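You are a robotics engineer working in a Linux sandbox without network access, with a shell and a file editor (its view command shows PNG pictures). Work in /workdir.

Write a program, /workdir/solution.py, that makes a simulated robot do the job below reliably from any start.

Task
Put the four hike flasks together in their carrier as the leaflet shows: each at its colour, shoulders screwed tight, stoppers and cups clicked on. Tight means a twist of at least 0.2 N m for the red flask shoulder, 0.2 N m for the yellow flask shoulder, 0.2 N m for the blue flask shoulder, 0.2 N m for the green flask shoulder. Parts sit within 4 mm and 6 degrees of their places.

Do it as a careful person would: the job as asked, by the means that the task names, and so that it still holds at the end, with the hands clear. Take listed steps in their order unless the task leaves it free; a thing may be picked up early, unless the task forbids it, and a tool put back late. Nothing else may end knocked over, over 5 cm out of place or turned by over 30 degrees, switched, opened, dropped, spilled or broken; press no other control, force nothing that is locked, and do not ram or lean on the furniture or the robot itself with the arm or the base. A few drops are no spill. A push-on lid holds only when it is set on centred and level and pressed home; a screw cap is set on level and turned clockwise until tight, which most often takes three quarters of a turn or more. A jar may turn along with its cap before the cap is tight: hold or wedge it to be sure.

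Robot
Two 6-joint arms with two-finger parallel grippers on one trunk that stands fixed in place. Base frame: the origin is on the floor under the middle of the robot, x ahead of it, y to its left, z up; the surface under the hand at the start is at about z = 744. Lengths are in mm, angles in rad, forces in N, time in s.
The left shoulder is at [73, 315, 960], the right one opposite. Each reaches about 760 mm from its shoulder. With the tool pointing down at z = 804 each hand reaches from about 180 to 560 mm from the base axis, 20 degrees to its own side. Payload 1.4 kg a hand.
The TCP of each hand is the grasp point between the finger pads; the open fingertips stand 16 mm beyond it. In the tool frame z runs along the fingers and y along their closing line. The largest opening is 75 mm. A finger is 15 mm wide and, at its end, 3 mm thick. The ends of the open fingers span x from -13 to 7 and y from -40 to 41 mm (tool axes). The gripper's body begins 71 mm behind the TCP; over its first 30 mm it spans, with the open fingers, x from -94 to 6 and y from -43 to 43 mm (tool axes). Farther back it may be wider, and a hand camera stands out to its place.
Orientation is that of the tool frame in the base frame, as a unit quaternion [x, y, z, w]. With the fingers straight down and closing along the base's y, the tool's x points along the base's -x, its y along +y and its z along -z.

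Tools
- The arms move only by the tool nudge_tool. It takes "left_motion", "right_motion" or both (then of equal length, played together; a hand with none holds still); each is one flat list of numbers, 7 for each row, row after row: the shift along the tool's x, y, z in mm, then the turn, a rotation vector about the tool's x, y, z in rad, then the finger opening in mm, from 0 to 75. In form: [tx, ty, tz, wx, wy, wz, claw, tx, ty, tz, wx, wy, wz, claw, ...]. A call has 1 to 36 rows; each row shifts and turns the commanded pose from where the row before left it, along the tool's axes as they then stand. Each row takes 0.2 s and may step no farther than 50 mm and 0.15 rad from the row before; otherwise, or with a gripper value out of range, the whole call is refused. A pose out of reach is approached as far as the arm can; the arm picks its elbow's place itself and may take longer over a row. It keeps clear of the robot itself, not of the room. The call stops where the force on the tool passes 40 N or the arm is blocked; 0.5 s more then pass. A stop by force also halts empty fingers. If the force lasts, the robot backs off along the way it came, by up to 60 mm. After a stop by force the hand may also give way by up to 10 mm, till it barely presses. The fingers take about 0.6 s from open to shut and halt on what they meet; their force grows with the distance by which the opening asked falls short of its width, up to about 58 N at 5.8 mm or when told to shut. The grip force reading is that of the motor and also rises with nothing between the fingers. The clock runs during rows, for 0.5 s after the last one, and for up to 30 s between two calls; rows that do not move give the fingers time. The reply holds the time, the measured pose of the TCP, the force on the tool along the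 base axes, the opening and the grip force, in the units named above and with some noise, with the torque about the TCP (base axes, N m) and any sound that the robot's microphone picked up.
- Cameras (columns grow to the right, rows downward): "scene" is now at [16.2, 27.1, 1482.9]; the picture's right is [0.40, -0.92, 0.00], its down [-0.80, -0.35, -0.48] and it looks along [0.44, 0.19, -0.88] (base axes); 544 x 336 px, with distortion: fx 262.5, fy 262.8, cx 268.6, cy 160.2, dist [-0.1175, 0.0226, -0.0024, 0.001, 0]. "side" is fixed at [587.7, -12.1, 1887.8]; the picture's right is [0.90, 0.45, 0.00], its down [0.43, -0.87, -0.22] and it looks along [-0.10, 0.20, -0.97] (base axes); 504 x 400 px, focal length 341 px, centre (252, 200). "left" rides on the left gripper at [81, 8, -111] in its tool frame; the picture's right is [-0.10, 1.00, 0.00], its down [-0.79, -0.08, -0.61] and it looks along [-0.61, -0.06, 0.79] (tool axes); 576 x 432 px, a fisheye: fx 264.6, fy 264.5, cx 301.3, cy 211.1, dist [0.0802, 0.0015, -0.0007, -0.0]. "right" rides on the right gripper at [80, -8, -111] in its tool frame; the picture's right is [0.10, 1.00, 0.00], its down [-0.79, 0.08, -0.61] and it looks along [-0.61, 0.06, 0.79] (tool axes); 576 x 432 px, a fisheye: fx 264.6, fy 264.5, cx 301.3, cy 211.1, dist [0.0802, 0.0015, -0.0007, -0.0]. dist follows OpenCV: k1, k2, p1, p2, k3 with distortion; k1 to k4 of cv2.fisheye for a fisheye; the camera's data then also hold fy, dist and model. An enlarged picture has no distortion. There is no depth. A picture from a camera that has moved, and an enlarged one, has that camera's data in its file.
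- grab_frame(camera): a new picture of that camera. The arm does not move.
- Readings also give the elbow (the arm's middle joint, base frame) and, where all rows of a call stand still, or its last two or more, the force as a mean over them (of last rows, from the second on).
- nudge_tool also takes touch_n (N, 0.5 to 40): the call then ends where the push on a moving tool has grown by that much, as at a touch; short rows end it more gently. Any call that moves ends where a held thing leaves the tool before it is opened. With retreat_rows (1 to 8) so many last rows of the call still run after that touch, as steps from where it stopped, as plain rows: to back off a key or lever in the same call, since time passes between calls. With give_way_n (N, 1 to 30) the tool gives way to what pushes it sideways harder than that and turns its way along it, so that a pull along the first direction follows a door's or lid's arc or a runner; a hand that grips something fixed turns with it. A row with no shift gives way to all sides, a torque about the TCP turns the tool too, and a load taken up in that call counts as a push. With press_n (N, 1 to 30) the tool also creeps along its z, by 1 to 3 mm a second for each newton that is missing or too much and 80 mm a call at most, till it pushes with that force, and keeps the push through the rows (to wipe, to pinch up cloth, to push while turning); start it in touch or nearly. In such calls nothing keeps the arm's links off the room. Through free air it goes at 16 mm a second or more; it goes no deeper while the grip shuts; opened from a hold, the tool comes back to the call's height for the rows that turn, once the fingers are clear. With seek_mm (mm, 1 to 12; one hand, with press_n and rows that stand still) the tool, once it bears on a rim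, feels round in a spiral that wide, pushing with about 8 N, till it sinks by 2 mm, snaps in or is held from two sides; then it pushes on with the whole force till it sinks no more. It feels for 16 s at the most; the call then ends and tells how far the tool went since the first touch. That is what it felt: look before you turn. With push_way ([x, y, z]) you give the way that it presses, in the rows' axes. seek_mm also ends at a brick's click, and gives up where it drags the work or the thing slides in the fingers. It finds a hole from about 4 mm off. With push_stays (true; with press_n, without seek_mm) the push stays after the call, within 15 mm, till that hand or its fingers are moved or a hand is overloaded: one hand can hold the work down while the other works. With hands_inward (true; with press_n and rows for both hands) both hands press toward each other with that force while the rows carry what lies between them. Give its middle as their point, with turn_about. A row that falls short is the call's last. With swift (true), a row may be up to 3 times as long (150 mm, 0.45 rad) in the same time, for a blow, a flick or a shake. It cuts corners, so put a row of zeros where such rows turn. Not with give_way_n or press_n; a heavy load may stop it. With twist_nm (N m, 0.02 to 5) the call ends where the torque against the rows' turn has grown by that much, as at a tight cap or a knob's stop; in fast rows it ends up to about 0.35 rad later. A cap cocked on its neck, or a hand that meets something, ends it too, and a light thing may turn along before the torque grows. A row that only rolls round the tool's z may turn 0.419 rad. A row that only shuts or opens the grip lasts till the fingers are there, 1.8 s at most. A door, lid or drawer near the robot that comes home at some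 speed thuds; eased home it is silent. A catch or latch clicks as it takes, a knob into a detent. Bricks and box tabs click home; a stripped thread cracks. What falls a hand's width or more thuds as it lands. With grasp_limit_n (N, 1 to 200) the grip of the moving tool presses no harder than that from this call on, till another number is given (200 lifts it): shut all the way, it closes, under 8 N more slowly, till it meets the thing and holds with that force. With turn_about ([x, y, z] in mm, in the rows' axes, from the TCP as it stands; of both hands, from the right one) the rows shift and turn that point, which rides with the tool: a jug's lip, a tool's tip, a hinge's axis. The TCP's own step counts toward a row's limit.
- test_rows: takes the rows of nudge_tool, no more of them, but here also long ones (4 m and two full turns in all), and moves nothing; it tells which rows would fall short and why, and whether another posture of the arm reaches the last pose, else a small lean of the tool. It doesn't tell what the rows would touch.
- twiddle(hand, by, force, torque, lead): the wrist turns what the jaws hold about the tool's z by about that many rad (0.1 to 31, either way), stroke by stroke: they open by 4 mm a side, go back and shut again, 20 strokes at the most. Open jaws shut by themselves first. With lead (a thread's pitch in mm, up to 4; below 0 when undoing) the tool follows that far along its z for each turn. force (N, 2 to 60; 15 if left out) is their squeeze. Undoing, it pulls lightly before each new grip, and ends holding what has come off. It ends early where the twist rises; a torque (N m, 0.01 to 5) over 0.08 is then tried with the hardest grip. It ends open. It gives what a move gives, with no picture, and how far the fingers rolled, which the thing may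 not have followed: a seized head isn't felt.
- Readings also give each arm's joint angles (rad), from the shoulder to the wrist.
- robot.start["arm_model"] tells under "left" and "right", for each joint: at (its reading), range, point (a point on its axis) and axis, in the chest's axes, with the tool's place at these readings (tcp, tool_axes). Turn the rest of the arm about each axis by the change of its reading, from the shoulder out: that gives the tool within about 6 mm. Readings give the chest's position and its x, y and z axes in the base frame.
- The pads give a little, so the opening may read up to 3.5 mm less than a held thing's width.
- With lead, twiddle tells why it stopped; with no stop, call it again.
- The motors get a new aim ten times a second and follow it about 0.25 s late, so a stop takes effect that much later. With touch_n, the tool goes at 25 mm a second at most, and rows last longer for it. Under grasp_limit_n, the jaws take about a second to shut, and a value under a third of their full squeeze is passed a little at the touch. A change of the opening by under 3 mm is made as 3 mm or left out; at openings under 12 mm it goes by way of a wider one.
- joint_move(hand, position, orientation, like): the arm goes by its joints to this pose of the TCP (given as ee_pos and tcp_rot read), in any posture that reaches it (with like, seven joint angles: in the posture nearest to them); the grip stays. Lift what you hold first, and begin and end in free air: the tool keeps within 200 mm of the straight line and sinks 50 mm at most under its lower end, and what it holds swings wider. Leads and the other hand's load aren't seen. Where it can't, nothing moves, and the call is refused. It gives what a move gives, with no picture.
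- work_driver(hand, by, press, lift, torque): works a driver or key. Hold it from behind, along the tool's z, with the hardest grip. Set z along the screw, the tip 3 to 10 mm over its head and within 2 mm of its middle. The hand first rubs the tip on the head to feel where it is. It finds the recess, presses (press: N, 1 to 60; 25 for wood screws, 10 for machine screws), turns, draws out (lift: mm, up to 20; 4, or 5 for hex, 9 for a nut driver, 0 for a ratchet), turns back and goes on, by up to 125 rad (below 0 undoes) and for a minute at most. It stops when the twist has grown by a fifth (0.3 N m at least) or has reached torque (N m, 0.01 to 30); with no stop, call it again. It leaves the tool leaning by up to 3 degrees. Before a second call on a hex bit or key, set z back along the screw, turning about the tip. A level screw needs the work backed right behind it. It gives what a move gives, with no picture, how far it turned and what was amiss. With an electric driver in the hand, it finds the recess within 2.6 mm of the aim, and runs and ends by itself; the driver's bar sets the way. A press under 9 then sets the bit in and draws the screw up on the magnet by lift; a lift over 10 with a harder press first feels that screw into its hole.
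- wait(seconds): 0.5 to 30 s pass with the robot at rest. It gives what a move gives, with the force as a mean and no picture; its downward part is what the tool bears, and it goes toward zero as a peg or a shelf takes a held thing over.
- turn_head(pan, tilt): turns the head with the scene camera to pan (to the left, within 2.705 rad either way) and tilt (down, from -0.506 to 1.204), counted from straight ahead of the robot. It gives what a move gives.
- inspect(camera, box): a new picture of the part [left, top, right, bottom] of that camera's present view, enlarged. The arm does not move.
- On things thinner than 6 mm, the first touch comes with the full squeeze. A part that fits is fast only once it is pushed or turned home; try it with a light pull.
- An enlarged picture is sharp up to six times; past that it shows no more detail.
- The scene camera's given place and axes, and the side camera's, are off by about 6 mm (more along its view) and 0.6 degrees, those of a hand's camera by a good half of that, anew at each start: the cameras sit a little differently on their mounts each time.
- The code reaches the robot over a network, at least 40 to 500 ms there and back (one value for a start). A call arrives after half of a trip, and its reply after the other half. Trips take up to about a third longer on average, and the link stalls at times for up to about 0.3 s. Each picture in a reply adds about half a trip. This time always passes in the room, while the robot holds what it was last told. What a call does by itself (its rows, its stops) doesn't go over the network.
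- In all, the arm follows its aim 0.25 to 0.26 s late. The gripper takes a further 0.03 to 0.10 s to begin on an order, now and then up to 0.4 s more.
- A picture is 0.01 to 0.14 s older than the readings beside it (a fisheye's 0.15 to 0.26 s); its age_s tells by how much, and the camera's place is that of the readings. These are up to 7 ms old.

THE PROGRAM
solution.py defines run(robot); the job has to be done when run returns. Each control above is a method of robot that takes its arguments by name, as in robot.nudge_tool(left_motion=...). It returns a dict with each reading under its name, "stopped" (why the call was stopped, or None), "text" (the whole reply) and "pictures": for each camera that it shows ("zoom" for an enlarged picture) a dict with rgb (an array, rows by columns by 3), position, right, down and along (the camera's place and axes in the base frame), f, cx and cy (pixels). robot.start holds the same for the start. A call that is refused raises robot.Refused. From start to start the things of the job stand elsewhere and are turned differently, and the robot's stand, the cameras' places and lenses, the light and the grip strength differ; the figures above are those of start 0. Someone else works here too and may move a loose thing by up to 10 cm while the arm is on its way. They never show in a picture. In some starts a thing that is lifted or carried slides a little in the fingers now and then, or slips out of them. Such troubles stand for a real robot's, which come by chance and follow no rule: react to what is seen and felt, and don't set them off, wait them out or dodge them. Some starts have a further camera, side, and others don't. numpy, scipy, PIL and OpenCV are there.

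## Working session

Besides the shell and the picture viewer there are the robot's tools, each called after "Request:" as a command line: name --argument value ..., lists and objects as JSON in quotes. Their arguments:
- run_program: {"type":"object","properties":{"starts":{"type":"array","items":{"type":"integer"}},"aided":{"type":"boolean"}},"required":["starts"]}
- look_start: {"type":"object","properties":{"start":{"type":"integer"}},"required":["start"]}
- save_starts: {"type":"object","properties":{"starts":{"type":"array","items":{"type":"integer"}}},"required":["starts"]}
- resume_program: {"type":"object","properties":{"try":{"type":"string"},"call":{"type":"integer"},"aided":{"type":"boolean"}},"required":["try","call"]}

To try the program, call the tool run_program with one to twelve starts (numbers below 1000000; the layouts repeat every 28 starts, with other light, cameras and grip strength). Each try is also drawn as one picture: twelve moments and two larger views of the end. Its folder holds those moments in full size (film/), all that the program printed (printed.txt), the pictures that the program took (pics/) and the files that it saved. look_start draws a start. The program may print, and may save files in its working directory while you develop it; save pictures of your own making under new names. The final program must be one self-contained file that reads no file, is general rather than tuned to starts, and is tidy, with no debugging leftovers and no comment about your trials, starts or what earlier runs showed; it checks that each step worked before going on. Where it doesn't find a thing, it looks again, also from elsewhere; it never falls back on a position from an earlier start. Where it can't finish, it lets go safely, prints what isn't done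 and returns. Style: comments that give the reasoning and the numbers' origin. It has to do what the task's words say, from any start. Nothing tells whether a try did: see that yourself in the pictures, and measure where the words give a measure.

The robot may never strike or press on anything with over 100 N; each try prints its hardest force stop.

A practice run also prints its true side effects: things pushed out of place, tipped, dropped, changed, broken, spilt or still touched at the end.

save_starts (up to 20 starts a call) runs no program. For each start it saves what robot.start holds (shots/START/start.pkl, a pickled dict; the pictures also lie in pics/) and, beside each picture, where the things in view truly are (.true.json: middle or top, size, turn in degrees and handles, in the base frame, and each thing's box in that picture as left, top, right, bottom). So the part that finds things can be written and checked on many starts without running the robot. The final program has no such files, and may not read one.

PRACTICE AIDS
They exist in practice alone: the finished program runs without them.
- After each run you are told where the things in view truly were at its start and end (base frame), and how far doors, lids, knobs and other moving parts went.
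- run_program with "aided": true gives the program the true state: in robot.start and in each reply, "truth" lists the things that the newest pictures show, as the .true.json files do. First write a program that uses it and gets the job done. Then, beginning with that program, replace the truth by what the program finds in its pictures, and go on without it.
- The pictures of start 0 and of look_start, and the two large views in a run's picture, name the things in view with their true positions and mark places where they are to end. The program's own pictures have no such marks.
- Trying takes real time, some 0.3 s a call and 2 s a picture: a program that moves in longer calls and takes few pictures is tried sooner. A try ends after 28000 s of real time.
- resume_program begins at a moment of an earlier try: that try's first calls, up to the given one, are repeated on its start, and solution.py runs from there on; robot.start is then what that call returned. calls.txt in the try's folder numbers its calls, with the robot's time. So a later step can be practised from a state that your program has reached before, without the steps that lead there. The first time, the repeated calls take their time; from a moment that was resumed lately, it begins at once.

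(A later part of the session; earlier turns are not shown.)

```bash
cd /workdir; for d in runs/069_*; do echo $d; sed -n '/FORCED DROP/,$p' $d/log.txt | grep -E "DIG|in way| MOVE [a-z]|Mishap|FREE" | cut -c1-130; done
```

```text
runs/069_start0
242/617 Mishap: dropped it.
293/714   FREE 26 12 liner not found
293/714   FREE 26 12 liner not found
293/714   FREE 26 12 liner est[676.  87. 775.] err[168.8  15.8 -54.3] tilt 86.6/0 2.12/3 0.47/87 0.29/122
340/824   FREE 28 10 liner not found
340/824   FREE 26 12 liner not found
340/824   FREE 24 12 liner not found
340/824   FREE 25 12 liner not found
340/824   FREE 26 12 liner est[568. 376. 768.] err[-6.3  3.9 -0.1] tilt 92.0/90 1.26/5 0.96/92 0.85/108
388/934   FREE 28 11 liner est[573. 374. 762.] err[-1.1  1.9 -5.8] tilt 90.2/90 1.27/90 0.3/86 -0.11/90
388/934 MOVE liner -> [530.  455.  741.3] left tilt 0.4 cost 8.8 real 994
413/1006 MOVE liner -> yellow left tilt 0.6 cost 1.4 real 1045
443/1083 MOVE liner -> red left tilt 1.1 cost 8.6 real 1121
runs/069_start3
233/542 Mishap: dropped it.
284/628   FREE 26 12 liner not found
284/628   FREE 26 12 liner not found
284/628   FREE 26 12 liner est[687. 871. 778.] err[187.7 522.2 -47.5] tilt 78.7/0 1.43/99 0.8/82 0.65/6
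327/727   FREE 28 6 liner not found
327/727   FREE 26 12 liner not found
327/727   FREE 26 12 liner est[368. 928. 767.] err[-131.3  579.   -58. ] tilt 99.1/0 0.53/99 0.48/93 0.32/108
368/826   FREE 28 4 liner not found
368/826   FREE 24 12 liner not found
368/826   FREE 26 12 liner not found
368/826   FREE 26 12 liner est[656. 908. 768.] err[156.5 559.4 -57.3] tilt 81.9/0 1.36/96 1.24/3 0.77/83
411/926   FREE 28 6 liner not found
411/926   FREE 25 12 liner not found
411/926   FREE 25 12 liner est[658.  56. 777.] err[183.9 -55.9 -47.7] tilt 103.2/0 0.92/103 0.15/118 0.0/0
458/1025   FREE 28 10 liner not found
458/1025   FREE 26 12 liner est[640.  51. 788.] err[166.4 -61.3 -37.4] tilt 103.1/0 0.77/103 0.43/109 0.27/91
505/1124   FREE 28 10 liner not found
505/1124   FREE 26 12 liner not found
517/1152   FREE 26 13 liner est[658.  56. 774.] err[184.1 -55.6 -50.9] tilt 85.3/0 1.2/100 1.07/4 0.95/85
562/1243   FREE 28 10 liner not found
574/1258   FREE 26 14 liner not found
574/1258 MOVE liner -> blue left tilt 0.9 cost 5.0 real 1387
613/1387 Mishap: no liner that is due is to be seen.
662/1465   FREE 25 12 liner est[190. 449. 804.] err[-308.6  100.1  -21.3] tilt 97.4/0 0.37/97 0.34/87 0.21/104
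701/1563   FREE 27 2 liner est[155. 489. 859.] err[-343.6  139.7   33.5] tilt 88.9/0 0.38/89 0.34/90 0.14/90
701/1563 MOVE liner -> [485.  500.  743.5] left tilt 0.6 cost 8.1 real 1635
710/1591 Mishap: the fingers closed to 0.0 mm on the liner.
759/1666   FREE 25 12 liner est[179. 461. 780.] err[-319.9  112.1  -45.3] tilt 96.0/0 0.37/96 0.31/98 0.31/95
798/1763   FREE 27 2 liner not found
798/1763   FREE 25 12 liner not found
798/1763   FREE 25 12 liner est[592. 884. 774.] err[ 92.6 535.4 -51.1] tilt 96.1/0 1.35/98 0.47/83 0.43/96
839/1861   FREE 27 4 liner not found
839/1861   FREE 25 12 liner not found
839/1861   FREE 25 12 liner est[291. 886. 800.] err[-207.7  536.7  -25.1] tilt 101.2/0 0.58/100 0.41/87 0.29/101
880/1960   FREE 27 4 liner not found
880/1960   FREE 25 12 liner est[627. 884. 775.] err[128.2 534.7 -49.6] tilt 82.6/0 0.56/80 0.4/105 0.31/91
922/2057   FREE 27 5 liner not found
922/2057   FREE 25 12 liner not found
922/2057   FREE 25 12 liner est[759. 956. 781.] err[260.1 606.6 -43.7] tilt 70.1/0 1.69/96 0.73/70 0.65/82
965/2156   FREE 27 6 liner not found
965/2156   FREE 25 12 liner est[651. 898. 768.] err[151.6 549.5 -57.5] tilt 89.0/0 0.53/89 0.33/91 -0.06/141
1008/2249   FREE 27 6 liner not found
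1008/2249   FREE 24 12 liner not found
1008/2249   FREE 25 12 liner not found
1008/2249   FREE 24 12 liner not found
1020/2286   FREE 25 13 liner est[588. 298. 758.] err[-4.3  0.3 -3.8] tilt 90.0/90 1.17/92 0.51/90 -0.15/119
1065/2371   FREE 27 10 liner not found
1077/2381   FREE 25 14 liner est[587. 296. 758.] err[-4.7 -1.8 -4.1] tilt 89.9/90 0.84/88 0.44/90 0.13/117
1122/2462   FREE 27 10 liner not found
1122/2462 Mishap: no liner that is due is to be seen.
1171/2537   FREE 25 12 liner est[363. 923. 767.] err[-136.5  573.7  -57.7] tilt 96.3/0 0.58/93 0.49/96 0.37/92
1212/2622   FREE 27 4 liner not found
1212/2622   FREE 25 12 liner est[686. 874. 776.] err[187.2 525.3 -49.4] tilt 82.6/0 0.49/83 0.4/98 0.38/94
1255/2711   FREE 27 6 liner est[713. 877. 764.] err[213.9 527.8 -60.8] tilt 90.4/0 0.57/90 0.4/89 0.37/90
1255/2711 DIG liner est[713. 877. 764.] err[213.9 527.8 -60.8] tilt 90.4/0
1255/2711   in way
1255/2711 Mishap: no hand can get at the liner.
1269/2725 DIG liner est[713. 877. 764.] err[213.9 527.8 -60.8] tilt 90.4/0
1269/2725   in way
1269/2725 Mishap: no hand can get at the liner.
runs/069_start4
239/569 Mishap: dropped it.
290/656   FREE 26 12 liner est[517. 890. 775.] err[-98.4 611.4 -36.3] tilt 91.8/43 0.83/97 0.48/1 0.4/92
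331/757   FREE 28 4 liner not found
331/757   FREE 26 12 liner est[523. 900. 771.] err[-91.8 621.1 -40.1] tilt 82.1/43 0.56/82 0.53/87 0.47/1
372/858   FREE 28 4 liner est[523. 900. 767.] err[-91.8 621.1 -44.4] tilt 90.0/43 0.57/90 0.23/90 0.22/87
372/858 MOVE liner -> [425.  380.  743.4] left tilt 0.9 cost 7.1 real 770
375/870 Mishap: the liner is no longer where it was.
424/950   FREE 26 12 liner est[700.  29. 776.] err[ 66.8   0.7 -41.7] tilt 84.6/0 0.47/96 0.46/85 0.34/2
471/1051   FREE 28 10 liner not found
471/1051   FREE 26 12 liner est[518. 898. 770.] err[-97.1 619.  -41.4] tilt 84.5/43 0.68/85 0.38/105 0.33/2
512/1152   FREE 28 4 liner not found
512/1152   FREE 25 12 liner not found
512/1152   FREE 25 12 liner not found
512/1152   FREE 24 12 liner est[517. 906. 767.] err[-97.7 627.3 -43.5] tilt 88.0/43 0.55/112 0.45/88 0.44/84
553/1252   FREE 28 4 liner est[517. 906. 766.] err[-97.7 627.3 -45.1] tilt 90.0/43 0.38/90 0.33/92 0.2/90
553/1252 MOVE liner -> red left tilt 0.8 cost 3.3 real 1214
584/1337 DIG liner est[517. 906. 766.] err[-38.7 593.3 -64.1] tilt 90.0/0
584/1337   in way
584/1337 Mishap: no hand can get at the liner.
633/1418   FREE 25 12 liner est[697.  28. 774.] err[160.4 -46.6 -56. ] tilt 86.8/0 1.1/99 1.02/87 0.34/100
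680/1518   FREE 27 10 liner est[702.  31. 773.] err[165.  -43.8 -56.7] tilt 88.2/0 0.96/93 0.79/102 0.57/89
680/1518 MOVE liner -> [365.  -40.  745.1] left tilt 0.7 cost 21.6 real 1443
695/1573 Mishap: the fingers closed to 0.0 mm on the liner.
745/1657   FREE 25 12 liner est[778. -38. 817.] err[ 241.2 -112.9  -13.5] tilt 173.5/0 0.5/174 0.44/90 0.26/6
791/1757   FREE 27 9 liner not found
791/1757   FREE 25 12 liner est[492. 909. 773.] err[-63.8 596.3 -57.2] tilt 102.5/0 0.43/98 0.4/102 0.36/94
832/1857   FREE 27 4 liner not found
832/1857   FREE 25 12 liner not found
832/1857   FREE 25 12 liner not found
832/1857   FREE 21 12 liner est[380. 883. 793.] err[-176.5  570.4  -36.8] tilt 107.1/0 0.5/107 0.41/92 0.08/95
873/1957   FREE 27 4 liner not found
873/1957   FREE 25 12 liner est[706.  22. 781.] err[169.2 -53.  -48.9] tilt 92.9/0 1.2/93 0.39/100 0.36/89
920/2055   FREE 27 10 liner est[708.  17. 779.] err[170.5 -57.7 -50.9] tilt 89.9/0 1.11/86 0.63/89 -0.15/90
920/2055 MOVE liner -> [373.6 -67.  771. ] right tilt 0.9 cost 21.1 real 1984
925/2098 Mishap: the liner is no longer where it was.
974/2178   FREE 25 12 liner est[706.  26. 782.] err[169.2 -49.2 -47.6] tilt 87.2/0 1.2/87 0.38/96 0.17/95
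1021/2277   FREE 27 10 liner not found
1021/2277   FREE 25 12 liner est[476. 913. 777.] err[-79.7 599.9 -53.2] tilt 91.9/0 0.55/82 0.44/92 0.41/87
1062/2376   FREE 27 4 liner not found
1062/2376   FREE 23 12 liner est[710.  27. 781.] err[173.5 -47.8 -49.3] tilt 87.3/0 1.23/87 0.41/102 0.2/82
1109/2474   FREE 27 10 liner est[715.  16. 778.] err[178.1 -58.8 -52.3] tilt 90.3/0 1.04/90 0.83/100 0.68/89
1109/2474 DIG liner est[715.  16. 778.] err[178.1 -58.8 -52.3] tilt 90.3/0
1109/2474   in way
1109/2474 Mishap: no hand can get at the liner.
runs/069_start8
907/2324 Mishap: dropped it.
958/2420   FREE 26 12 liner est[690. -54. 777.] err[ 65.2 177.8 -42.2] tilt 93.6/0 0.93/94 0.64/2 0.51/81
1004/2524   FREE 28 9 liner not found
1004/2524   FREE 26 12 liner est[690. -54. 776.] err[ 65.4 178.  -42.9] tilt 90.8/0 1.19/91 0.59/87 0.53/105
1051/2632   FREE 28 10 liner not found
1051/2632   FREE 25 12 liner not found
1051/2632   FREE 25 12 liner not found
1051/2632   FREE 26 12 liner est[501. 843. 769.] err[-219.4  526.2    0.2] tilt 86.7/90 0.6/101 0.42/87 0.37/89
1092/2736   FREE 28 4 liner est[502. 842. 770.] err[-217.9  525.1    1.1] tilt 90.1/90 0.49/90 0.35/89 0.0/0
1092/2736 MOVE liner -> [545.  410.  746.8] left tilt 0.6 cost 10.3 real 2530
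1095/2750 Mishap: the liner is no longer where it was.
1109/2762 MOVE liner -> [545. 395. 744.] left tilt 0.6 cost 13.6 real 2548
1118/2792 Mishap: the fingers closed to 0.0 mm on the liner.
```

```bash
cd /workdir; ls; wc -l src/*.py; grep -v '^ ' runs/069_start8/log.txt | cut -c1-200 | head -150
```

```text
dev
pics
runs
shots
solution.py
src
start0
   136 src/a_geometry.py
   202 src/b_shapes.py
   207 src/c_vision.py
   398 src/d_world.py
   205 src/e_arm.py
   273 src/f_plan.py
   235 src/g_sight.py
   494 src/h_job.py
  2150 total
14/15   look 0/0
17/55   look 17/17
20/62   look 22/22
23/68   look 16/16
26/73   look 17/17
29/78   look 20/20
34/92   look 18/18
37/99   look 20/20
40/104   look 18/18
43/109   look 9/9
46/114   look 19/19
49/120   look 8/8
49/120 MOVE red case -> red left tilt 0.5 cost 0.6 real 138
52/127   look 6/6 red case est[562. 398. 808.] err[ 0.1  1.3 -0.8] tilt 0.0/0
54/134   settle x2 [1.2 0.7 0.1] [ -4.  -5. -10.   3.  -2.  -0.]
56/141   settle x1 [1.1 0.2 2.3] [-3. -3. -6.  1. -0.  0.]
57/141   look 5/5 red case est[562. 398. 808.] err[-0.2  0.8 -0.8] tilt 0.0/0
58/143   closed 58.9 pad in part [ 0.4  0.1 99.1] red case est[562. 399. 808.] err[-0.4  0.5 -0.8] tilt 0.2/0
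62/150   look 8/8 red case:0.92 red case est[515. 264. 878.] err[-0.7  0.4  1. ] tilt 1.8/1
63/150   look 8/8 red case:0.90 red case est[515. 264. 878.] err[-0.5  0.3  0.9] tilt 1.9/1
66/160   settle x2 [-0.3 -0.3 -0.7] [ -2. -11.  -6.  -8.   2.   2.]
67/160   look 8/8 red case:0.91 red case est[517. 264. 857.] err[-0.6  0.1  0.4] tilt 0.3/0
69/168   settle x2 [ 0.9 -0.2  1.4] [ -2.  -7. -10.  -5.   2.   2.]
70/168   look 7/7 red case:0.89 red case est[520. 264. 860.] err[-0.3 -0.4 -0.1] tilt 0.4/1
71/172   settle x1 [-0.9 -0.5 -2.3] [ -1. -11. -10.  -8.   2.   3.]
72/172   look 8/8 red case:0.92 red case est[517. 263. 856.] err[ 0.  -0.   0.1] tilt 0.5/0
73/176   settle x1 [-0.1  0.2  0.4] [ -2. -10. -10.  -9.   1.   1.]
73/176   lined case TRUE rel well [-0.3 -0.  42.4] tilt 0
76/191   push 4 [1.5 0.3] TRUE rel well [-0.3 -0.   0.4] tilt 1
76/191   inserted [1.5 0.3] TRUE rel well [-0.3 -0.   0.4] tilt 1
80/197   look 9/9 red case est[519. 263. 817.] err[-1.4  0.   1. ] tilt 0.0/0
80/197 DONE red case TRUE rel well [0.  0.  0.4] tilt 0
80/197 MOVE green case -> green left tilt 0.5 cost 1.3 real 194
83/202   look 4/5 green case est[620. 237. 808.] err[-2.2 -0.8 -0.5] tilt 0.0/0
85/210   settle x2 [ 1.1 -0.9  0.3] [-2. -4. -8.  3. -0.  1.]
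88/220   settle x2 [ 0.2 -0.2 -0.4] [ 1. -6.  1. -1. -3. -1.]
89/220   look 5/5 green case est[619. 238. 809.] err[-2.6  0.2 -0.5] tilt 0.0/0
90/224   settle x1 [-1.7  0.3 -4.5] [  1. -14.   2.  -6.  -3.   1.]
91/226   closed 58.9 pad in part [-1.5 -0.9 93.4] green case est[620. 239. 809.] err[-2.4  0.1 -0.4] tilt 0.1/0
95/233   look 6/8 green case:0.85 green case est[502.  28. 878.] err[-1.4 -0.1  0.6] tilt 1.2/1
96/233   look 7/8 green case:0.85 green case est[502.  28. 876.] err[-0.8  0.1 -0.5] tilt 1.4/1
99/243   settle x2 [-0.1  0.7 -0.5] [ -2. -14.  -7.  -8.  -0.   3.]
100/243   look 6/8 green case:0.81 green case est[500.  25. 857.] err[-0.6 -0.3  0.4] tilt 0.2/0
100/243   lined case TRUE rel well [-1.6  1.4 41.4] tilt 0
103/258   push 4 [ 0.5 -0. ] TRUE rel well [-0.6 -0.6  0.4] tilt 1
103/258   inserted [ 0.5 -0. ] TRUE rel well [-0.6 -0.6  0.4] tilt 1
107/264   look 8/8 green case est[500.  24. 816.] err[-1.6  1.2  0.3] tilt 0.0/0
107/264 DONE green case TRUE rel well [0.  0.  0.4] tilt 0
107/264 MOVE yellow case -> yellow left tilt 0.5 cost 1.5 real 244
110/273   look 3/3 yellow case est[519. 547. 809.] err[ 1.5  1.1 -0.3] tilt 0.0/0
112/280   settle x2 [ 0.2 -0.   0.6] [ 1. -4. -2.  1. -3. -1.]
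114/287   settle x1 [-0.4  0.7 -0.7] [ 0. -8.  2. -3. -1.  1.]
115/287   look 2/2 yellow case est[520. 547. 809.] err[ 2.4  0.8 -0.3] tilt 0.0/0
116/289   closed 58.3 pad in part [-0.7 -0.6 96.7] yellow case est[520. 548. 809.] err[ 1.8 -0.2 -0.3] tilt 0.1/0
120/299   look 10/10 yellow case:0.86 yellow case est[511. 184. 882.] err[ 0.3  0.4 -1.2] tilt 0.9/1
121/299   look 10/10 yellow case:0.85 yellow case est[511. 184. 882.] err[ 0.3  0.5 -1.2] tilt 1.0/1
124/310   settle x2 [-0.2 -0.5 -0.5] [ -3.  -7. -12.   2.  -7.   0.]
125/310   look 10/10 yellow case:0.86 yellow case est[513. 184. 857.] err[ 0.1  0.7 -1.1] tilt 0.1/1
125/310   lined case TRUE rel well [-0.8 -0.2 42.4] tilt 1
128/325   push 4 [ 0.7 -0.6] TRUE rel well [-0.8 -0.2  0.4] tilt 1
128/325   inserted [ 0.7 -0.6] TRUE rel well [-0.8 -0.2  0.4] tilt 1
132/331   look 11/11 yellow case est[513. 183. 814.] err[-1.1  0.3 -2.3] tilt 0.1/0
132/331 DONE yellow case TRUE rel well [0.  0.  0.4] tilt 0
132/331 MOVE blue case -> blue left tilt 0.7 cost 4.1 real 296
135/337   look 2/2 blue case est[677. 412. 809.] err[-1.4  2.1 -0.3] tilt 0.0/0
136/341   settle x1 [ 2.2 -0.9  5.2] [ 1. -7.  2. -3.  0.  0.]
138/348   settle x1 [-0.   0.3  0.3] [ 0. -6.  1. -2.  0. -1.]
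139/348   look 2/2 blue case est[677. 411. 809.] err[-1.4  1.2 -0.2] tilt 0.0/0
140/350   closed 59.2 pad in part [-0. -0. 97.] blue case est[676. 414. 809.] err[-2.   0.6 -0.2] tilt 0.4/0
144/359   look 10/10 blue case:0.86 blue case est[502. 103. 881.] err[-1.5  0.1 -0.5] tilt 0.7/1
145/359   look 10/10 blue case:0.87 blue case est[503. 103. 880.] err[-1.1  0.1 -0.7] tilt 0.7/1
148/369   settle x2 [ 0.2  0.4 -0. ] [ -2. -11.  -5. -13.  -6.  -2.]
149/369   look 9/10 blue case:0.89 blue case est[506. 105. 858.] err[-1.7  0.6  0.3] tilt 0.2/0
149/369   lined case TRUE rel well [-0.2  0.6 42.4] tilt 0
152/385   push 4 [ 0.6 -1.2] TRUE rel well [-0.2 -0.4  0.4] tilt 0
152/385   inserted [ 0.6 -1.2] TRUE rel well [-0.2 -0.4  0.4] tilt 0
156/391   look 9/10 blue case est[506. 104. 816.] err[-1.9  0.8 -0.2] tilt 0.0/0
156/391 DONE blue case TRUE rel well [0.  0.  0.4] tilt 0
156/391 MOVE liner -> green right tilt 0.8 cost 2.6 real 341
162/409   look 5/6 liner est[ 508. -290.  819.] err[-2.   3.1  0.4] tilt 0.0/0
163/413   settle x1 [-1.4 -0.9 -1.5] [ 1.  0. -3. -1.  1.  1.]
165/419   settle x1 [-0.8 -0.2 -2.1] [ 1. -3. -2. -4. -1.  0.]
166/419   look 5/6 liner est[ 508. -291.  819.] err[-2.1  2.2  0.4] tilt 0.0/0
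167/422   closed 31.0 pad in part [ -0.8   0.1 135.4] liner est[ 508. -290.  820.] err[-2.5  2.3  0.7] tilt 0.1/0
171/430   look 12/12 liner:0.84 liner est[500.  17. 981.] err[-0.1  1.4 -2.7] tilt 0.7/1
172/430   look 12/12 liner:0.79 liner est[500.  17. 981.] err[-1.1  1.3 -2.6] tilt 0.6/1
176/445   settle x3 [-0.6  0.6 -2.3] [ -0. -17. -10. -17.  -1.  -1.]
177/445   look 12/12 liner:0.83 liner est[500.  23. 957.] err[-1.1  0.5 -2.7] tilt 0.3/1
178/449   settle x1 [ 0.1 -0.   2.3] [ -0. -12. -13. -13.  -3.  -2.]
179/449   look 12/12 liner:0.80 liner est[501.  24. 963.] err[-0.7  0.6 -2.6] tilt 0.3/1
179/449   lined liner TRUE rel well [  0.    0.  140.2] tilt 1
183/470   TRUE MOVE (7, 'green flask case') [507.0, 25.0, 818.0] -> [504.0, 22.0, 817.0] 3
183/470   push 4 [ 93.7 105.9] TRUE rel well [ 18.   16.  110.2] tilt 23
186/475   look 11/12 liner:0.25GONE liner est[501.  24. 969.] err[ 31.5  28.6 -17.3] tilt 0.8/40
188/483   settle x2 [0.6 0.1 1. ] [ -1.  -2. -16.  -7.  -4.   1.]
189/483   look 11/12 liner:0.24GONE liner est[504.  25. 962.] err[ 31.2  28.1 -17.3] tilt 0.2/40
190/488   settle x1 [ 0.   0.5 -0.6] [ -0.  -7.  -8. -14.  -0.   2.]
191/488   look 11/12 liner:0.23GONE liner est[503.  25. 961.] err[ 31.2  28.3 -17.2] tilt 0.2/41
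191/488   lined liner TRUE rel well [-31.  -27.  152.2] tilt 41
195/508   push 4 [ 6.1 21.2] TRUE rel well [-43.  -37.   60.2] tilt 60
198/513   look 10/12 liner:0.14GONE liner est[501.  23. 963.] err[ 43.9  38.3 -36.6] tilt 0.4/61
200/521   settle x2 [ 0.4  0.3 -0.8] [ -1. -14. -10.  -7.  -1.   3.]
201/521   look 10/12 liner:0.15GONE liner est[498.  22. 960.] err[ 43.   38.7 -37.1] tilt 0.2/61
201/521   lined liner TRUE rel well [-48.  -41.  171.2] tilt 61
205/541   push 4 [ 7.9 14.8] TRUE rel well [-50.  -44.   56.2] tilt 62
208/547   look 10/12 liner:0.13GONE liner est[501.  22. 966.] err[ 43.8  38.4 -35.7] tilt 0.6/61
209/551   settle x1 [-0.3 -1.1  4. ] [  0.  -6. -12.  -8.  -3.   4.]
210/551   look 10/12 liner:0.17GONE liner est[505.  26. 965.] err[ 43.1  37.8 -36.4] tilt 0.3/61
211/556   settle x1 [-0.3  0.5 -0.7] [ -1.  -7. -14.  -7.  -5.   3.]
212/556   look 10/12 liner:0.14GONE liner est[504.  29. 961.] err[ 43.   38.6 -36.3] tilt 0.1/61
212/556   lined liner TRUE rel well [-42.  -34.  171.2] tilt 61
216/576   push 4 [ 1.7 17.7] TRUE rel well [-47.  -38.   58.2] tilt 61
219/581   look 10/12 liner:0.16GONE liner est[500.  24. 963.] err[ 43.7  38.8 -36.2] tilt 0.1/61
221/589   settle x2 [-0.2 -0.2  1.3] [ -1. -14. -13.  -6.   2.   5.]
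222/589   look 10/12 liner:0.15GONE liner est[495.  20. 962.] err[ 43.   38.7 -36.2] tilt 0.1/61
222/589   lined liner TRUE rel well [-51.  -43.  172.2] tilt 61
226/610   push 4 [ 5.  16.4] TRUE rel well [-49.  -42.   57.2] tilt 62
229/615   look 10/12 liner:0.09GONE liner est[501.  23. 966.] err[ 43.3  38.2 -35.5] tilt 0.5/61
231/623   settle x2 [-0.6  0.8  2.1] [  3.  -5.  -3. -11.   4.   5.]
232/623   look 10/12 liner:0.12GONE liner est[497.  27. 963.] err[ 43.5  38.2 -36. ] tilt 0.1/61
233/628   settle x1 [-0.6  0.2 -3.5] [ 2. -7. -9. -9.  3.  4.]
234/628   look 10/12 liner:0.12GONE liner est[497.  26. 958.] err[ 43.4  37.2 -36.4] tilt 0.4/62
235/632   settle x1 [ 0.3  0.6 -0.9] [  1. -11.  -6. -10.   4.   5.]
236/632   look 10/12 liner:0.11GONE liner est[498.  27. 960.] err[ 43.2  37.2 -36. ] tilt 0.2/61
236/632   lined liner TRUE rel well [-49.  -34.  170.2] tilt 61
240/652   push 4 [ 3.9 16.8] TRUE rel well [-49.  -40.   57.2] tilt 61
243/658   look 10/12 liner:0.13GONE liner est[499.  23. 965.] err[ 43.5  37.9 -36.2] tilt 0.5/61
244/662   settle x1 [ 0.2 -0.2 -2.1] [  1. -10. -15.  -3.   3.   7.]
245/662   look 10/12 liner:0.11GONE liner est[501.  22. 958.] err[ 43.2  37.3 -36.8] tilt 0.2/62
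245/662   lined liner TRUE rel well [-46.  -39.  169.2] tilt 62
249/683   push 4 [ 6.5 15.7] TRUE rel well [-49.  -43.   56.2] tilt 62
251/688 Mishap: the liner does not go into the green flask.
254/694   look 4/8 liner:0.07GONE liner est[ 486. -234.  857.] err[ 54.2  10.3 -36. ] tilt 0.3/61
257/704   settle x2 [-0.8  0.5 -0.2] [ -2.  -5.  -8. -12.  -0.  -1.]
258/704   look 4/8 liner:0.13GONE liner est[ 484. -234.  828.] err[ 53.9  10.7 -35.7] tilt 0.3/61
259/709   settle x1 [0.5 0.1 0.5] [-2. -5. -8. -9.  0.  0.]
260/709   look 4/8 liner:0.12GONE liner est[ 485. -235.  829.] err[ 53.5  11.3 -36.1] tilt 0.1/61
260/709   lined liner TRUE rel well [ -72.  -270.    39.2] tilt 61
263/718   TRUE MOVE (8, 'flask liner') [431.0, -247.0, 849.0] -> [502.0, -368.0, 769.0] 90
263/718   TRUE MOVE (11, 'red flask cup') [369.0, -252.0, 770.0] -> [356.0, -249.0, 770.0] 0
264/720   TRUE MOVE (8, 'flask liner') [502.0, -368.0, 769.0] -> [579.0, -493.0, 769.0] 90
265/720   look 7/9 liner est[ 484. -236.  819.] err[-61.9 -84.5  -0.5] tilt 0.0/0
265/720 Mishap: the liner is no longer where it was.
279/731   look 20/21
282/743   look 16/16
285/749   look 20/21
288/755   look 17/17
291/760   look 19/19
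294/765   look 17/18
299/779   look 15/16
```

```bash
cd /workdir; cat src/h_job.py
```

```text
# ---------------------------------------------------------------------------- the job

IN_HAND = np.array([1.0, 0.4, 1.0, 0.006, 0.012, 0.006])  # doubt of a part just taken (tool axes)
SLIDE = np.array([4.0, 0.4, 4.0, 0.01, 0.1, 0.01])        # of one that has slid in the fingers
IN_FLASK = np.array([0.5, 0.5, 0.3, 0.003, 0.003, 0])     # and of one that sits in its flask
TIGHT = 0.25     # N m: the 0.2 that are asked for, plus the scatter of the reading
THREAD = 13.0    # rad from setting a shoulder on till it begins to get tight, slip included
LIGHT_PUSH, HARD_PUSH = 8, 28  # N on a shoulder while it runs down, and to tighten it
SEATED = 2.5     # mm that a part may be off its seat: the 4 that are allowed, less the doubt


class Flask:
    """A well of the carrier, with the parts that are done in it."""

    def __init__(self, world, colour):
        self.carrier, self.colour, self.parts = world.carrier, colour, []
        self.riders = []                   # the parts that are out of the well with its case
        self.turned, self.drags = 0.0, []  # its shoulder's light strokes: their sum and torques

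    def due(self):
        """The kind of part that comes next."""
        return [*STEPS, None][len(self.parts)]

    def place(self, height):
        """An upright pose this far above the well's floor, on the case's axis if that is in."""
        point = carry(self.carrier.pose(), WELLS[self.colour] + height * UP)
        if self.parts:
            point[:2] = carry(self.parts[0].pose(), height * UP)[:2]
        return frame(place=point)

    def distance(self):
        """How far the well is from the left arm, before which the carrier stands."""
        return np.linalg.norm(self.place(0)[:2, 3] - ARM_BASE["left"][:2])

    def miss(self, part):
        """How far the part's foot is beside its seat, and how far above it."""
        miss = part.pose()[:3, 3] - self.place(STEPS[part.kind].seat)[:3, 3]
        return np.linalg.norm(miss[:2]), miss[2]

    def height_of(self, part):
        return STEPS[part.kind].seat + self.miss(part)[1]

    def holder(self):
        """What the next part rides on. A case has some play in its well, and takes all along."""
        return self.parts[0] if self.parts else self.carrier

    def has_in_mouth(self, part):
        """Whether the part is set in or on, but not yet done."""
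        return (bool(part.parent) and part.kind == self.due() and stands(part.pose())
                and self.miss(part)[0] < 10 and self.height_of(part) < STEPS[part.kind].rest + 8)

    def loosen(self):
        self.holder().loosen(1 if self.parts else 0)

    def centre(self, part, height, doubt):
        """The part is in the mouth, which centres it, at a height that is in doubt."""
        place = self.place(max(height, STEPS[part.kind].seat))
        part.put(self.holder(), place, IN_FLASK + (0, 0, doubt, 0, 0, 0))
        self.loosen()

    def add(self, part):
        self.centre(part, STEPS[part.kind].seat, 0)
        self.parts, self.riders = [*self.parts, part, *self.riders], []

    def take_out(self):
        self.parts, self.riders = [], self.parts[1:]


class Job:
    """The steps of the work, each with its check."""

    def __init__(self, robot):
        self.rig = Rig(robot)
        self.world, self.sight = self.rig.world, Sight(self.rig)
        self.flasks = [Flask(self.world, colour) for colour in COLOURS]
        self.table_edges = None

    def seats(self, part):
        """Where the part would rest in each flask that is ready for one of its kind."""
        return [flask.place(STEPS[part.kind].rest) for flask in self.flasks
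                if flask.due() == part.kind and not any(map(flask.has_in_mouth, self.world.parts))]

    def survey(self, _):
        self.sight.find_lost(self.seats, untouched=True)
        if not self.world.carrier.parent:
            raise Mishap("the carrier is not to be seen")
        # Between the things that stand on it, there is surely table.
        self.table_edges = ConvexHull([thing.pose()[:2, 3]
                                       for thing in self.world.known()]).equations

    def free_places(self, part, leans, count):
        """Poses for the part at so many points of the table: with much room around them, away
        from the table's edges, and where both arms work well."""
        shape = part.shape
        spots = np.array(box(range(260, 560, 15), range(-250, 660, 15),
                             [self.world.table.pose()[2, 3]]))
        inside = -(spots[:, :2] @ self.table_edges[:, :2].T + self.table_edges[:, 2]).max(axis=1)
        room = np.minimum(self.world.room(spots + 10 * UP, part) - shape.radius, inside + 15)
        merit = np.minimum(room, 70) - 0.12 * np.linalg.norm(spots[:, :2] - (370, 30), axis=1)
        chosen, places = [], []
        for spot in spots[room > 15][np.argsort(-merit[room > 15])]:
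            if len(chosen) < count and all(np.linalg.norm(spot - other) > 70 for other in chosen):
                poses = [shifted(stance(shape, *lean), spot) for lean in leans]
                poses = [pose for pose in poses
                         if self.world.room(part.spine(pose), part).min() > shape.radius + 12]
                chosen += [spot] * bool(poses)
                places += poses
        return places

    def stops(self, part, may_lie):
        """The places where the part may stand, and those where it may lie, on its way."""
        lying = box(HEADINGS[::6], part.shape.leans[:1]) if may_lie else []
        return self.free_places(part, [(0, 0)], 8), self.free_places(part, lying, 6)

    def holds(self, arm, part):
        """All parts are at least half as wide as their widest place wherever they are held."""
        return arm.opening == 0 and part.shape.radius < arm.hand.width < 2 * part.shape.radius + 4

    def grip_on(self, arm, part):
        """How the hand holds the part, with the heading taken out."""
        return holding(np.eye(4), inverse(part.pose()) @ arm.hand.pose(), np.eye(4))

    def take(self, move):
        """Grip the part where it is."""
        arm, part, leeway = move.arm, move.part, STEPS[move.part.kind].leeway
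        arm.opening = opening_for(part)

        def sighted():
            self.sight.confirm(arm, part)
            tool = holding(part.pose(), move.grip, move.tool)
            return shifted(tool, Room(arm.hand, arm.opening).lift(tool) * UP)

        leeway = leeway if stands(part.pose()) else 2
        self.rig.travel(arm, backed_off(move.tool, part.shape, part.pose()))
        tool = sighted()
        arm.settle(backed_off(tool, part.shape, part.pose()), 3, 3 * leeway + 3)
        arm.line(shifted(tool, 3 * UP))
        arm.settle(tool, 2, leeway)
        tool = sighted()
        if not arm.is_at(tool, 2.5, leeway + 0.5):
            arm.settle(tool, 2, leeway)
        self.close_on(arm, part)

    def close_on(self, arm, part):
        hand = arm.hand
        own, point = inverse(hand.pose()) @ part.pose(), pinched(hand.pose(), part.pose())
        arm.fingers(0)
        if not self.holds(arm, part):
            self.sight.doubted.add(part)
            raise Mishap(f"the fingers closed to {hand.width} mm on the {part}")
        # The pads centre the part between them, and turn it parallel to them.
        turn = np.cross(own[:3, 2], unit(own[:3, 2] * (1, 0, 1)))
        own = twist(np.r_[0, -carry(own, point)[1], 0, turn], carry(own, point)) @ own
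        part.attach(hand, hand.pose() @ own, IN_HAND, point)

    def measure_held(self, arm, part):
        """Look how the part sits in the fingers now, as it may have slid. Gives the grip."""
        picture, matches = self.sight.look(arm)
        if not self.holds(arm, part):
            raise Mishap(f"the {part} has left the fingers")
        unslid = self.world.covariance.copy()
        # However far a part slides along its axis, its sides still match: half of its outline.
        part.doubt(SLIDE if matches[part].score > 0.65 else 2.5 * SLIDE)
        slid = self.world.match(picture, arm.hand.camera, part)
        if slid.good and slid.score > matches[part].score + 0.12:
            slid.accept()
        else:
            self.world.covariance = unslid
        return inverse(part.pose()) @ arm.hand.pose()

    def line_up(self, arm, part, place, like):
        """Bring the held part exactly to the place, which is a function as each look refines it."""
        for _ in range(4):
            grip = self.measure_held(arm, part)
            miss = part.pose()[:3, 3] - place()[:3, 3]
            if np.linalg.norm(miss[:2]) < 1.3 and abs(miss[2]) < 5:
                break
            tool = holding(place(), grip, like)
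            if not arm.is_at(tool, 8, 8):
                arm.line(shifted(tool, 4 * UP))
            arm.settle(tool, 1.2, 4.5)
        return grip

    def carry_to(self, arm, part, flask, place, final):
        """Carry the held part to above the place. Gives the tool's pose for leaving it there."""
        step = STEPS[part.kind]
        cost, tool = Planner([arm], part, flask).leaving(arm, self.grip_on(arm, part), place, final)
        if cost == np.inf:
            raise Mishap(f"the {part} sits awkwardly in the fingers")
        self.rig.travel(arm, shifted(tool, (ARRIVE + final * (step.mouth - step.seat)) * UP))
        part.doubt(IN_HAND * (1, 0, 1, 0, 1, 0))
        return tool

    def let_go(self, arm, part):
        """Open the fingers and draw them back, evenly on both sides of the part."""
        arm.fingers(opening_for(part))
        tool, pose = arm.hand.pose(), part.pose()
        aside = (carry(pose, pinched(tool, pose)) - tool[:3, 3]) @ tool[:3, 1]
        try:
            arm.line(backed_off(shifted(tool, aside * tool[:3, 1]), part.shape, pose))
        except Mishap:
            arm.back_out()

    def set_down(self, arm, part, flask, place):
        tool = self.carry_to(arm, part, flask, place, False)
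        grip = self.line_up(arm, part, lambda: shifted(place, HOVER * UP), tool)
        arm.shake(arm.joints_for(holding(shifted(place, -5 * UP), grip, tool)) + arm.sag, 6)
        arm.relax()
        aside = (part.middle() - carry(place, part.shape.middle)) * (1, 1, 0)
        part.put(self.world.table, shifted(place, aside), FIXED)
        part.loosen(3)
        self.let_go(arm, part)
        self.sight.confirm(arm, part)

    def insert(self, arm, part, flask):
        """Lower the held part into or onto the flask, till it rests there."""
        step = STEPS[part.kind]
        tool = self.carry_to(arm, part, flask, flask.place(step.seat), True)
        flask.loosen()
        self.sight.confirm_carrier(arm)

        def tool_at(height):
            return holding(flask.place(height), grip, tool)

        def sinks(offset):
            entered = step.mouth - 14
            arm.shake(arm.joints_for(shifted(tool_at(entered), offset)) + arm.sag, 10)
            if flask.height_of(part) > step.mouth - 6:  # a stretched arm has more friction
                arm.push(4, strength=1.9)
            if flask.height_of(part) < step.mouth - 6:
                if entered - step.rest > 20:
                    arm.line(tool_at(step.rest + 10), 0.2)
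                arm.shake(arm.joints_for(tool_at(step.rest - 3)) + arm.sag, 8)
                arm.push(4, strength=1.5)
            return flask.height_of(part) < step.rest + 3 or "snap" in self.rig.heard

        # The camera is least sure along its view, so further tries go nearer and farther first.
        ahead, aside = np.cross(tool[:3, 1], UP), tool[:3, 1]
        for offset in (*np.outer((0, 3, -3, 6, -6), ahead), 2.5 * aside, -2.5 * aside):
            grip = self.line_up(arm, part,
                                lambda: shifted(flask.place(step.mouth + HOVER), offset), tool)
            rests = False
            try:
                rests = sinks(offset)
            finally:
                if not rests:  # whatever comes next, the only way out is straight up
                    arm.relax()
                    arm.line(tool_at(step.mouth + HOVER))
            if rests:
                return
        raise Mishap(f"the {part} does not go into the {flask.colour} flask")

    def click_on(self, arm, part):
        """Press ever harder till the part snaps home. Push fits take up to about 25 N."""
        for force in (12, 19, 25, 30, 34):
            if "snap" in self.rig.heard:
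                return
            arm.push(force)
        if "snap" not in self.rig.heard:
            raise Mishap(f"the {part} did not click")

    def twist_on(self, arm, axis):
        """The torque that resisted a clockwise turn about this upright axis as the last move
        ended. It is read at once, as the work creeps and so takes it off within a second."""
        reply, lever = self.rig.reply, (arm.hand.pose()[:3, 3] - axis) / 1000
        return reply[arm.side + "_torque"][2] + np.cross(lever, reply[arm.side + "_wrist_force"])[2]

    def screw(self, arm, part, flask):
        """Turn the shoulder clockwise, stroke by stroke, till it is tight.

        For the last strokes, a hard push wedges the case on the floor of its well. That holds
        about 0.02 N m for each newton, and then slips, so the thread cannot be overdone. The
        arm's own friction is in the torque reading, too: the light strokes tell how much."""
        step = STEPS["shoulder"]
        grip = grip_at(step.grip, np.arctan2(-arm.hand.pose()[2, 0], -arm.hand.pose()[2, 2]))
        room = Room(arm.hand, OPEN, flask.parts)
        _, first, last = best_stroke(room.costs(part.shape, flask.place(step.seat), grip, HOVER))

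        def tool_at(heading):
            return flask.place(flask.height_of(part)) @ frame(about(2, heading)) @ grip

        def swing(end, force):
            start = bearing(arm.hand.pose()[:3, 1] @ about(2, end + np.pi / 2)) + end
            arm.follow([arm.joints_for(tool_at(at)) for at in np.linspace(start, end, 13)[1:]],
                       force=force)
            return start - end

        def take_again(heading):
            arm.relax()
            flask.centre(part, flask.height_of(part), 1.5)
            arm.fingers(OPEN)
            arm.anchor()
            swing(heading, 0)
            self.sight.look(arm)
            arm.settle(tool_at(heading), 2, step.leeway)
            self.close_on(arm, part)

        def tighten():
            take_again(min(first, last + 0.7))
            swing(last, HARD_PUSH)
            return self.twist_on(arm, part.middle()) - np.median(flask.drags)

        flask.turned += swing(last, LIGHT_PUSH)
        limit = max(flask.turned, THREAD) + 0.6 * THREAD
        while flask.turned < limit:
            take_again(first)
            flask.turned += swing(last, LIGHT_PUSH)
            if flask.turned < THREAD:
                flask.drags.append(self.twist_on(arm, part.middle()))
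            # A stroke may end just as the thread takes up, so a second one has to bear it out.
            elif tighten() > TIGHT and (torque := tighten()) > TIGHT:
                print(f"The {part} is tightened with {torque:.2f} N m.")
                return
        raise Mishap(f"the {part} does not get tight")

    def carry_out(self, move, flask):
        """Make the move. If the part can be fastened with this grip, fasten it and check it."""
        arm, part = move.arm, move.part
        in_mouth = move.final and flask.has_in_mouth(part)
        finishes = fastens(part, move.grip)
        self.take(move)
        if not in_mouth:
            self.rig.heard, flask.turned = "", 0.0
            arm.line(shifted(arm.hand.pose(), ARRIVE * UP))
            if not move.final:
                return self.set_down(arm, part, flask, move.place)
            self.insert(arm, part, flask)
        try:
            if part.kind == "shoulder" and finishes:
                self.screw(arm, part, flask)
            elif part.kind in ("stopper", "cup"):
                self.click_on(arm, part)
        finally:
            arm.relax()
            flask.centre(part, flask.height_of(part), 2)
            self.let_go(arm, part)
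        match = self.sight.look(arm)[1][part]
        if match.gone:
            part.parent = None
        if match.gone or (finishes and flask.miss(part)[1] > SEATED):
            raise Mishap(f"the {part} does not sit right")
        if part.kind == "case" and part in self.sight.strays:  # either end would fit the well
            self.sight.examine(part, ())
            if part.parent and part.pose()[2, 2] < 0:
                raise Mishap(f"the {part} is upside down")
        if finishes:
            flask.add(part)

    def put_away(self, arm, part):
        """Set the held part down where that is easiest, upright if it can be done."""
        flask, grip = self.flasks[0], self.grip_on(arm, part)
        planner = Planner([arm], part, flask)
        self.set_down(arm, part, flask, min(
            itertools.chain(*self.stops(part, True)),
            key=lambda place: planner.leaving(arm, grip, place, False)[0] - 20 * stands(place)))

    def recover(self):
        """Get both hands empty and clear after a mishap."""
        for arm in self.rig.arms:
            arm.hand.snags.append(arm.hand.pose())
            for part in self.world.parts:
                if part.parent is arm.hand and not self.holds(arm, part):
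                    part.parent = None
                    self.rig.call("wait", seconds=5)  # till it has stopped rolling
                elif part.parent is arm.hand:
                    self.put_away(arm, part)
            if not arm.parked:
                arm.back_out()

    def attempt(self, action, tries):
        """Do something, and after a mishap clear the hands and do it anew. True once it is done."""
        for earlier in range(tries):
            try:
                if earlier:
                    self.recover()
                action(earlier)
                return True
            except Mishap as mishap:
                print(f"Mishap: {mishap}.")
        return False

    def easiest(self, pairs):
        """The easiest move for these pairs of part and flask, and the flask that it is for."""
        best = Move(np.inf), None
        for detours, good_enough in ((False, 9), (True, 12)):
            for part, flask in pairs:
                move = Planner(self.rig.arms, part, flask).next_move(
                    *self.stops(part, not stands(part.pose())) if detours else ())
                best = min(best, (move, flask), key=lambda choice: choice[0].cost)
                if detours and best[0].cost < good_enough:
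                    break
            if best[0].cost < good_enough:
                break
        return best

    def choose(self, pairs):
        """What is begun comes first, then what has fallen, as that may be in the way. Like parts
        go to the far wells first, so that the hand need not reach past filled neighbours. Beyond
        600 mm it is tilted too far for that, so there the same goes for all parts."""
        begun = [(part, flask) for part, flask in pairs if flask.has_in_mouth(part)]
        farthest = max((flask for _, flask in pairs), key=Flask.distance)
        pairs = [(part, flask) for part, flask in pairs
                 if part.parent and (part.colour in COLOURS or flask is farthest)]
        fallen = [(part, flask) for part, flask in pairs if not stands(part.pose())]
        standing = [pair for pair in pairs if pair not in fallen]
        remote = [pair for pair in standing if pair[1] is farthest and farthest.distance() > 600]
        for group in (begun, fallen, remote, standing):
            move, flask = self.easiest(group)
            if move.cost < np.inf:
                break
        return move, flask

    def way_aside(self, part, gone=()):
        """The best move of the part to a free place, were these parts or whole flasks gone."""
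        gone = [other for other in self.world.parts if any(map(other.rides_on, gone))]
        return Planner(self.rig.arms, part, self.flasks[0]).move_aside(
            *self.stops(part, not stands(part.pose())), gone)

    def in_way_of(self, part):
        """Those of the five nearest loose parts and flasks that make the part hard to take."""
        supports = self.world.table, self.world.carrier
        near = sorted([other for other in self.world.parts
                       if other is not part and other.parent in supports],
                      key=lambda other: other.distance(part.middle()))[:5]
        bearable = self.way_aside(part, near).cost + 8
        for other in near[::-1]:
            if self.way_aside(part, set(near) - {other}).cost <= bearable:
                near.remove(other)
        return near

    def dig_out(self, part):
        """Bring a part that no hand can get at into the open, and first whatever is in its way.
        A flask is lifted by its case, which then is the next to be due."""
        waiting = self.in_way_of(part) + [part]
        while waiting:
            move = min(map(self.way_aside, waiting[:-1] or waiting), key=lambda move: move.cost)
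            if move.cost == np.inf:
                raise Mishap(f"no hand can get at the {part}")
            waiting.remove(move.part)
            self.take(move)
            rise = ARRIVE
            for flask in self.flasks:
                if move.part in flask.parts:
                    flask.take_out()
                    rise += STEPS["case"].mouth
            move.arm.line(shifted(move.arm.hand.pose(), rise * UP))
            self.set_down(move.arm, move.part, self.flasks[0], move.place)

    def fit_one(self, earlier):
        """Give one of the least complete flasks its next part, or else bring that within reach."""
        kind = min(self.flasks, key=lambda flask: len(flask.parts)).due()
        done = [part for flask in self.flasks for part in flask.parts]
        pairs = [(part, flask) for part in self.world.parts for flask in self.flasks
                 if part.kind == kind == flask.due() and part not in done
                 and part.colour in (flask.colour, "grey")]
        if earlier:
            self.sight.find_lost(self.seats)
        found = [part for part, _ in pairs if part.parent]
        if not found:
            raise Mishap(f"no {kind} that is due is to be seen")
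        for _ in range(6):
            move, flask = self.choose(pairs)
            if move.cost == np.inf:
                return self.dig_out(found[0])
            self.carry_out(move, flask)
            if move.part in flask.parts:
                return
        raise Mishap(f"setting down does not make any {kind} easier to take")

    def stand_clear(self, _):
        """Park the arms, and see that no flask has lost its top."""
        picture = self.sight.overview(HEAD_PANS[0])
        for flask in self.flasks:
            if flask.parts and self.world.match(picture, self.world.head, flask.parts[-1]).gone:
                flask.parts.pop()

    def do(self):
        if self.attempt(self.survey, 3):
            for _ in range(len(self.world.parts) + 8):  # the spare turns are for digging out
                if not any(map(Flask.due, self.flasks)):
                    break
                if not self.attempt(self.fit_one, 7):
                    self.attempt(lambda _: self.recover(), 2)
                    break
        self.attempt(self.stand_clear, 3)


def run(robot):
    job = Job(robot)
    job.do()
    for flask in job.flasks:
        missing = list(STEPS)[len(flask.parts):]
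        print(f"The {flask.colour} flask", "still lacks: " + ", ".join(missing) + "."
              if missing else "is done.")
```

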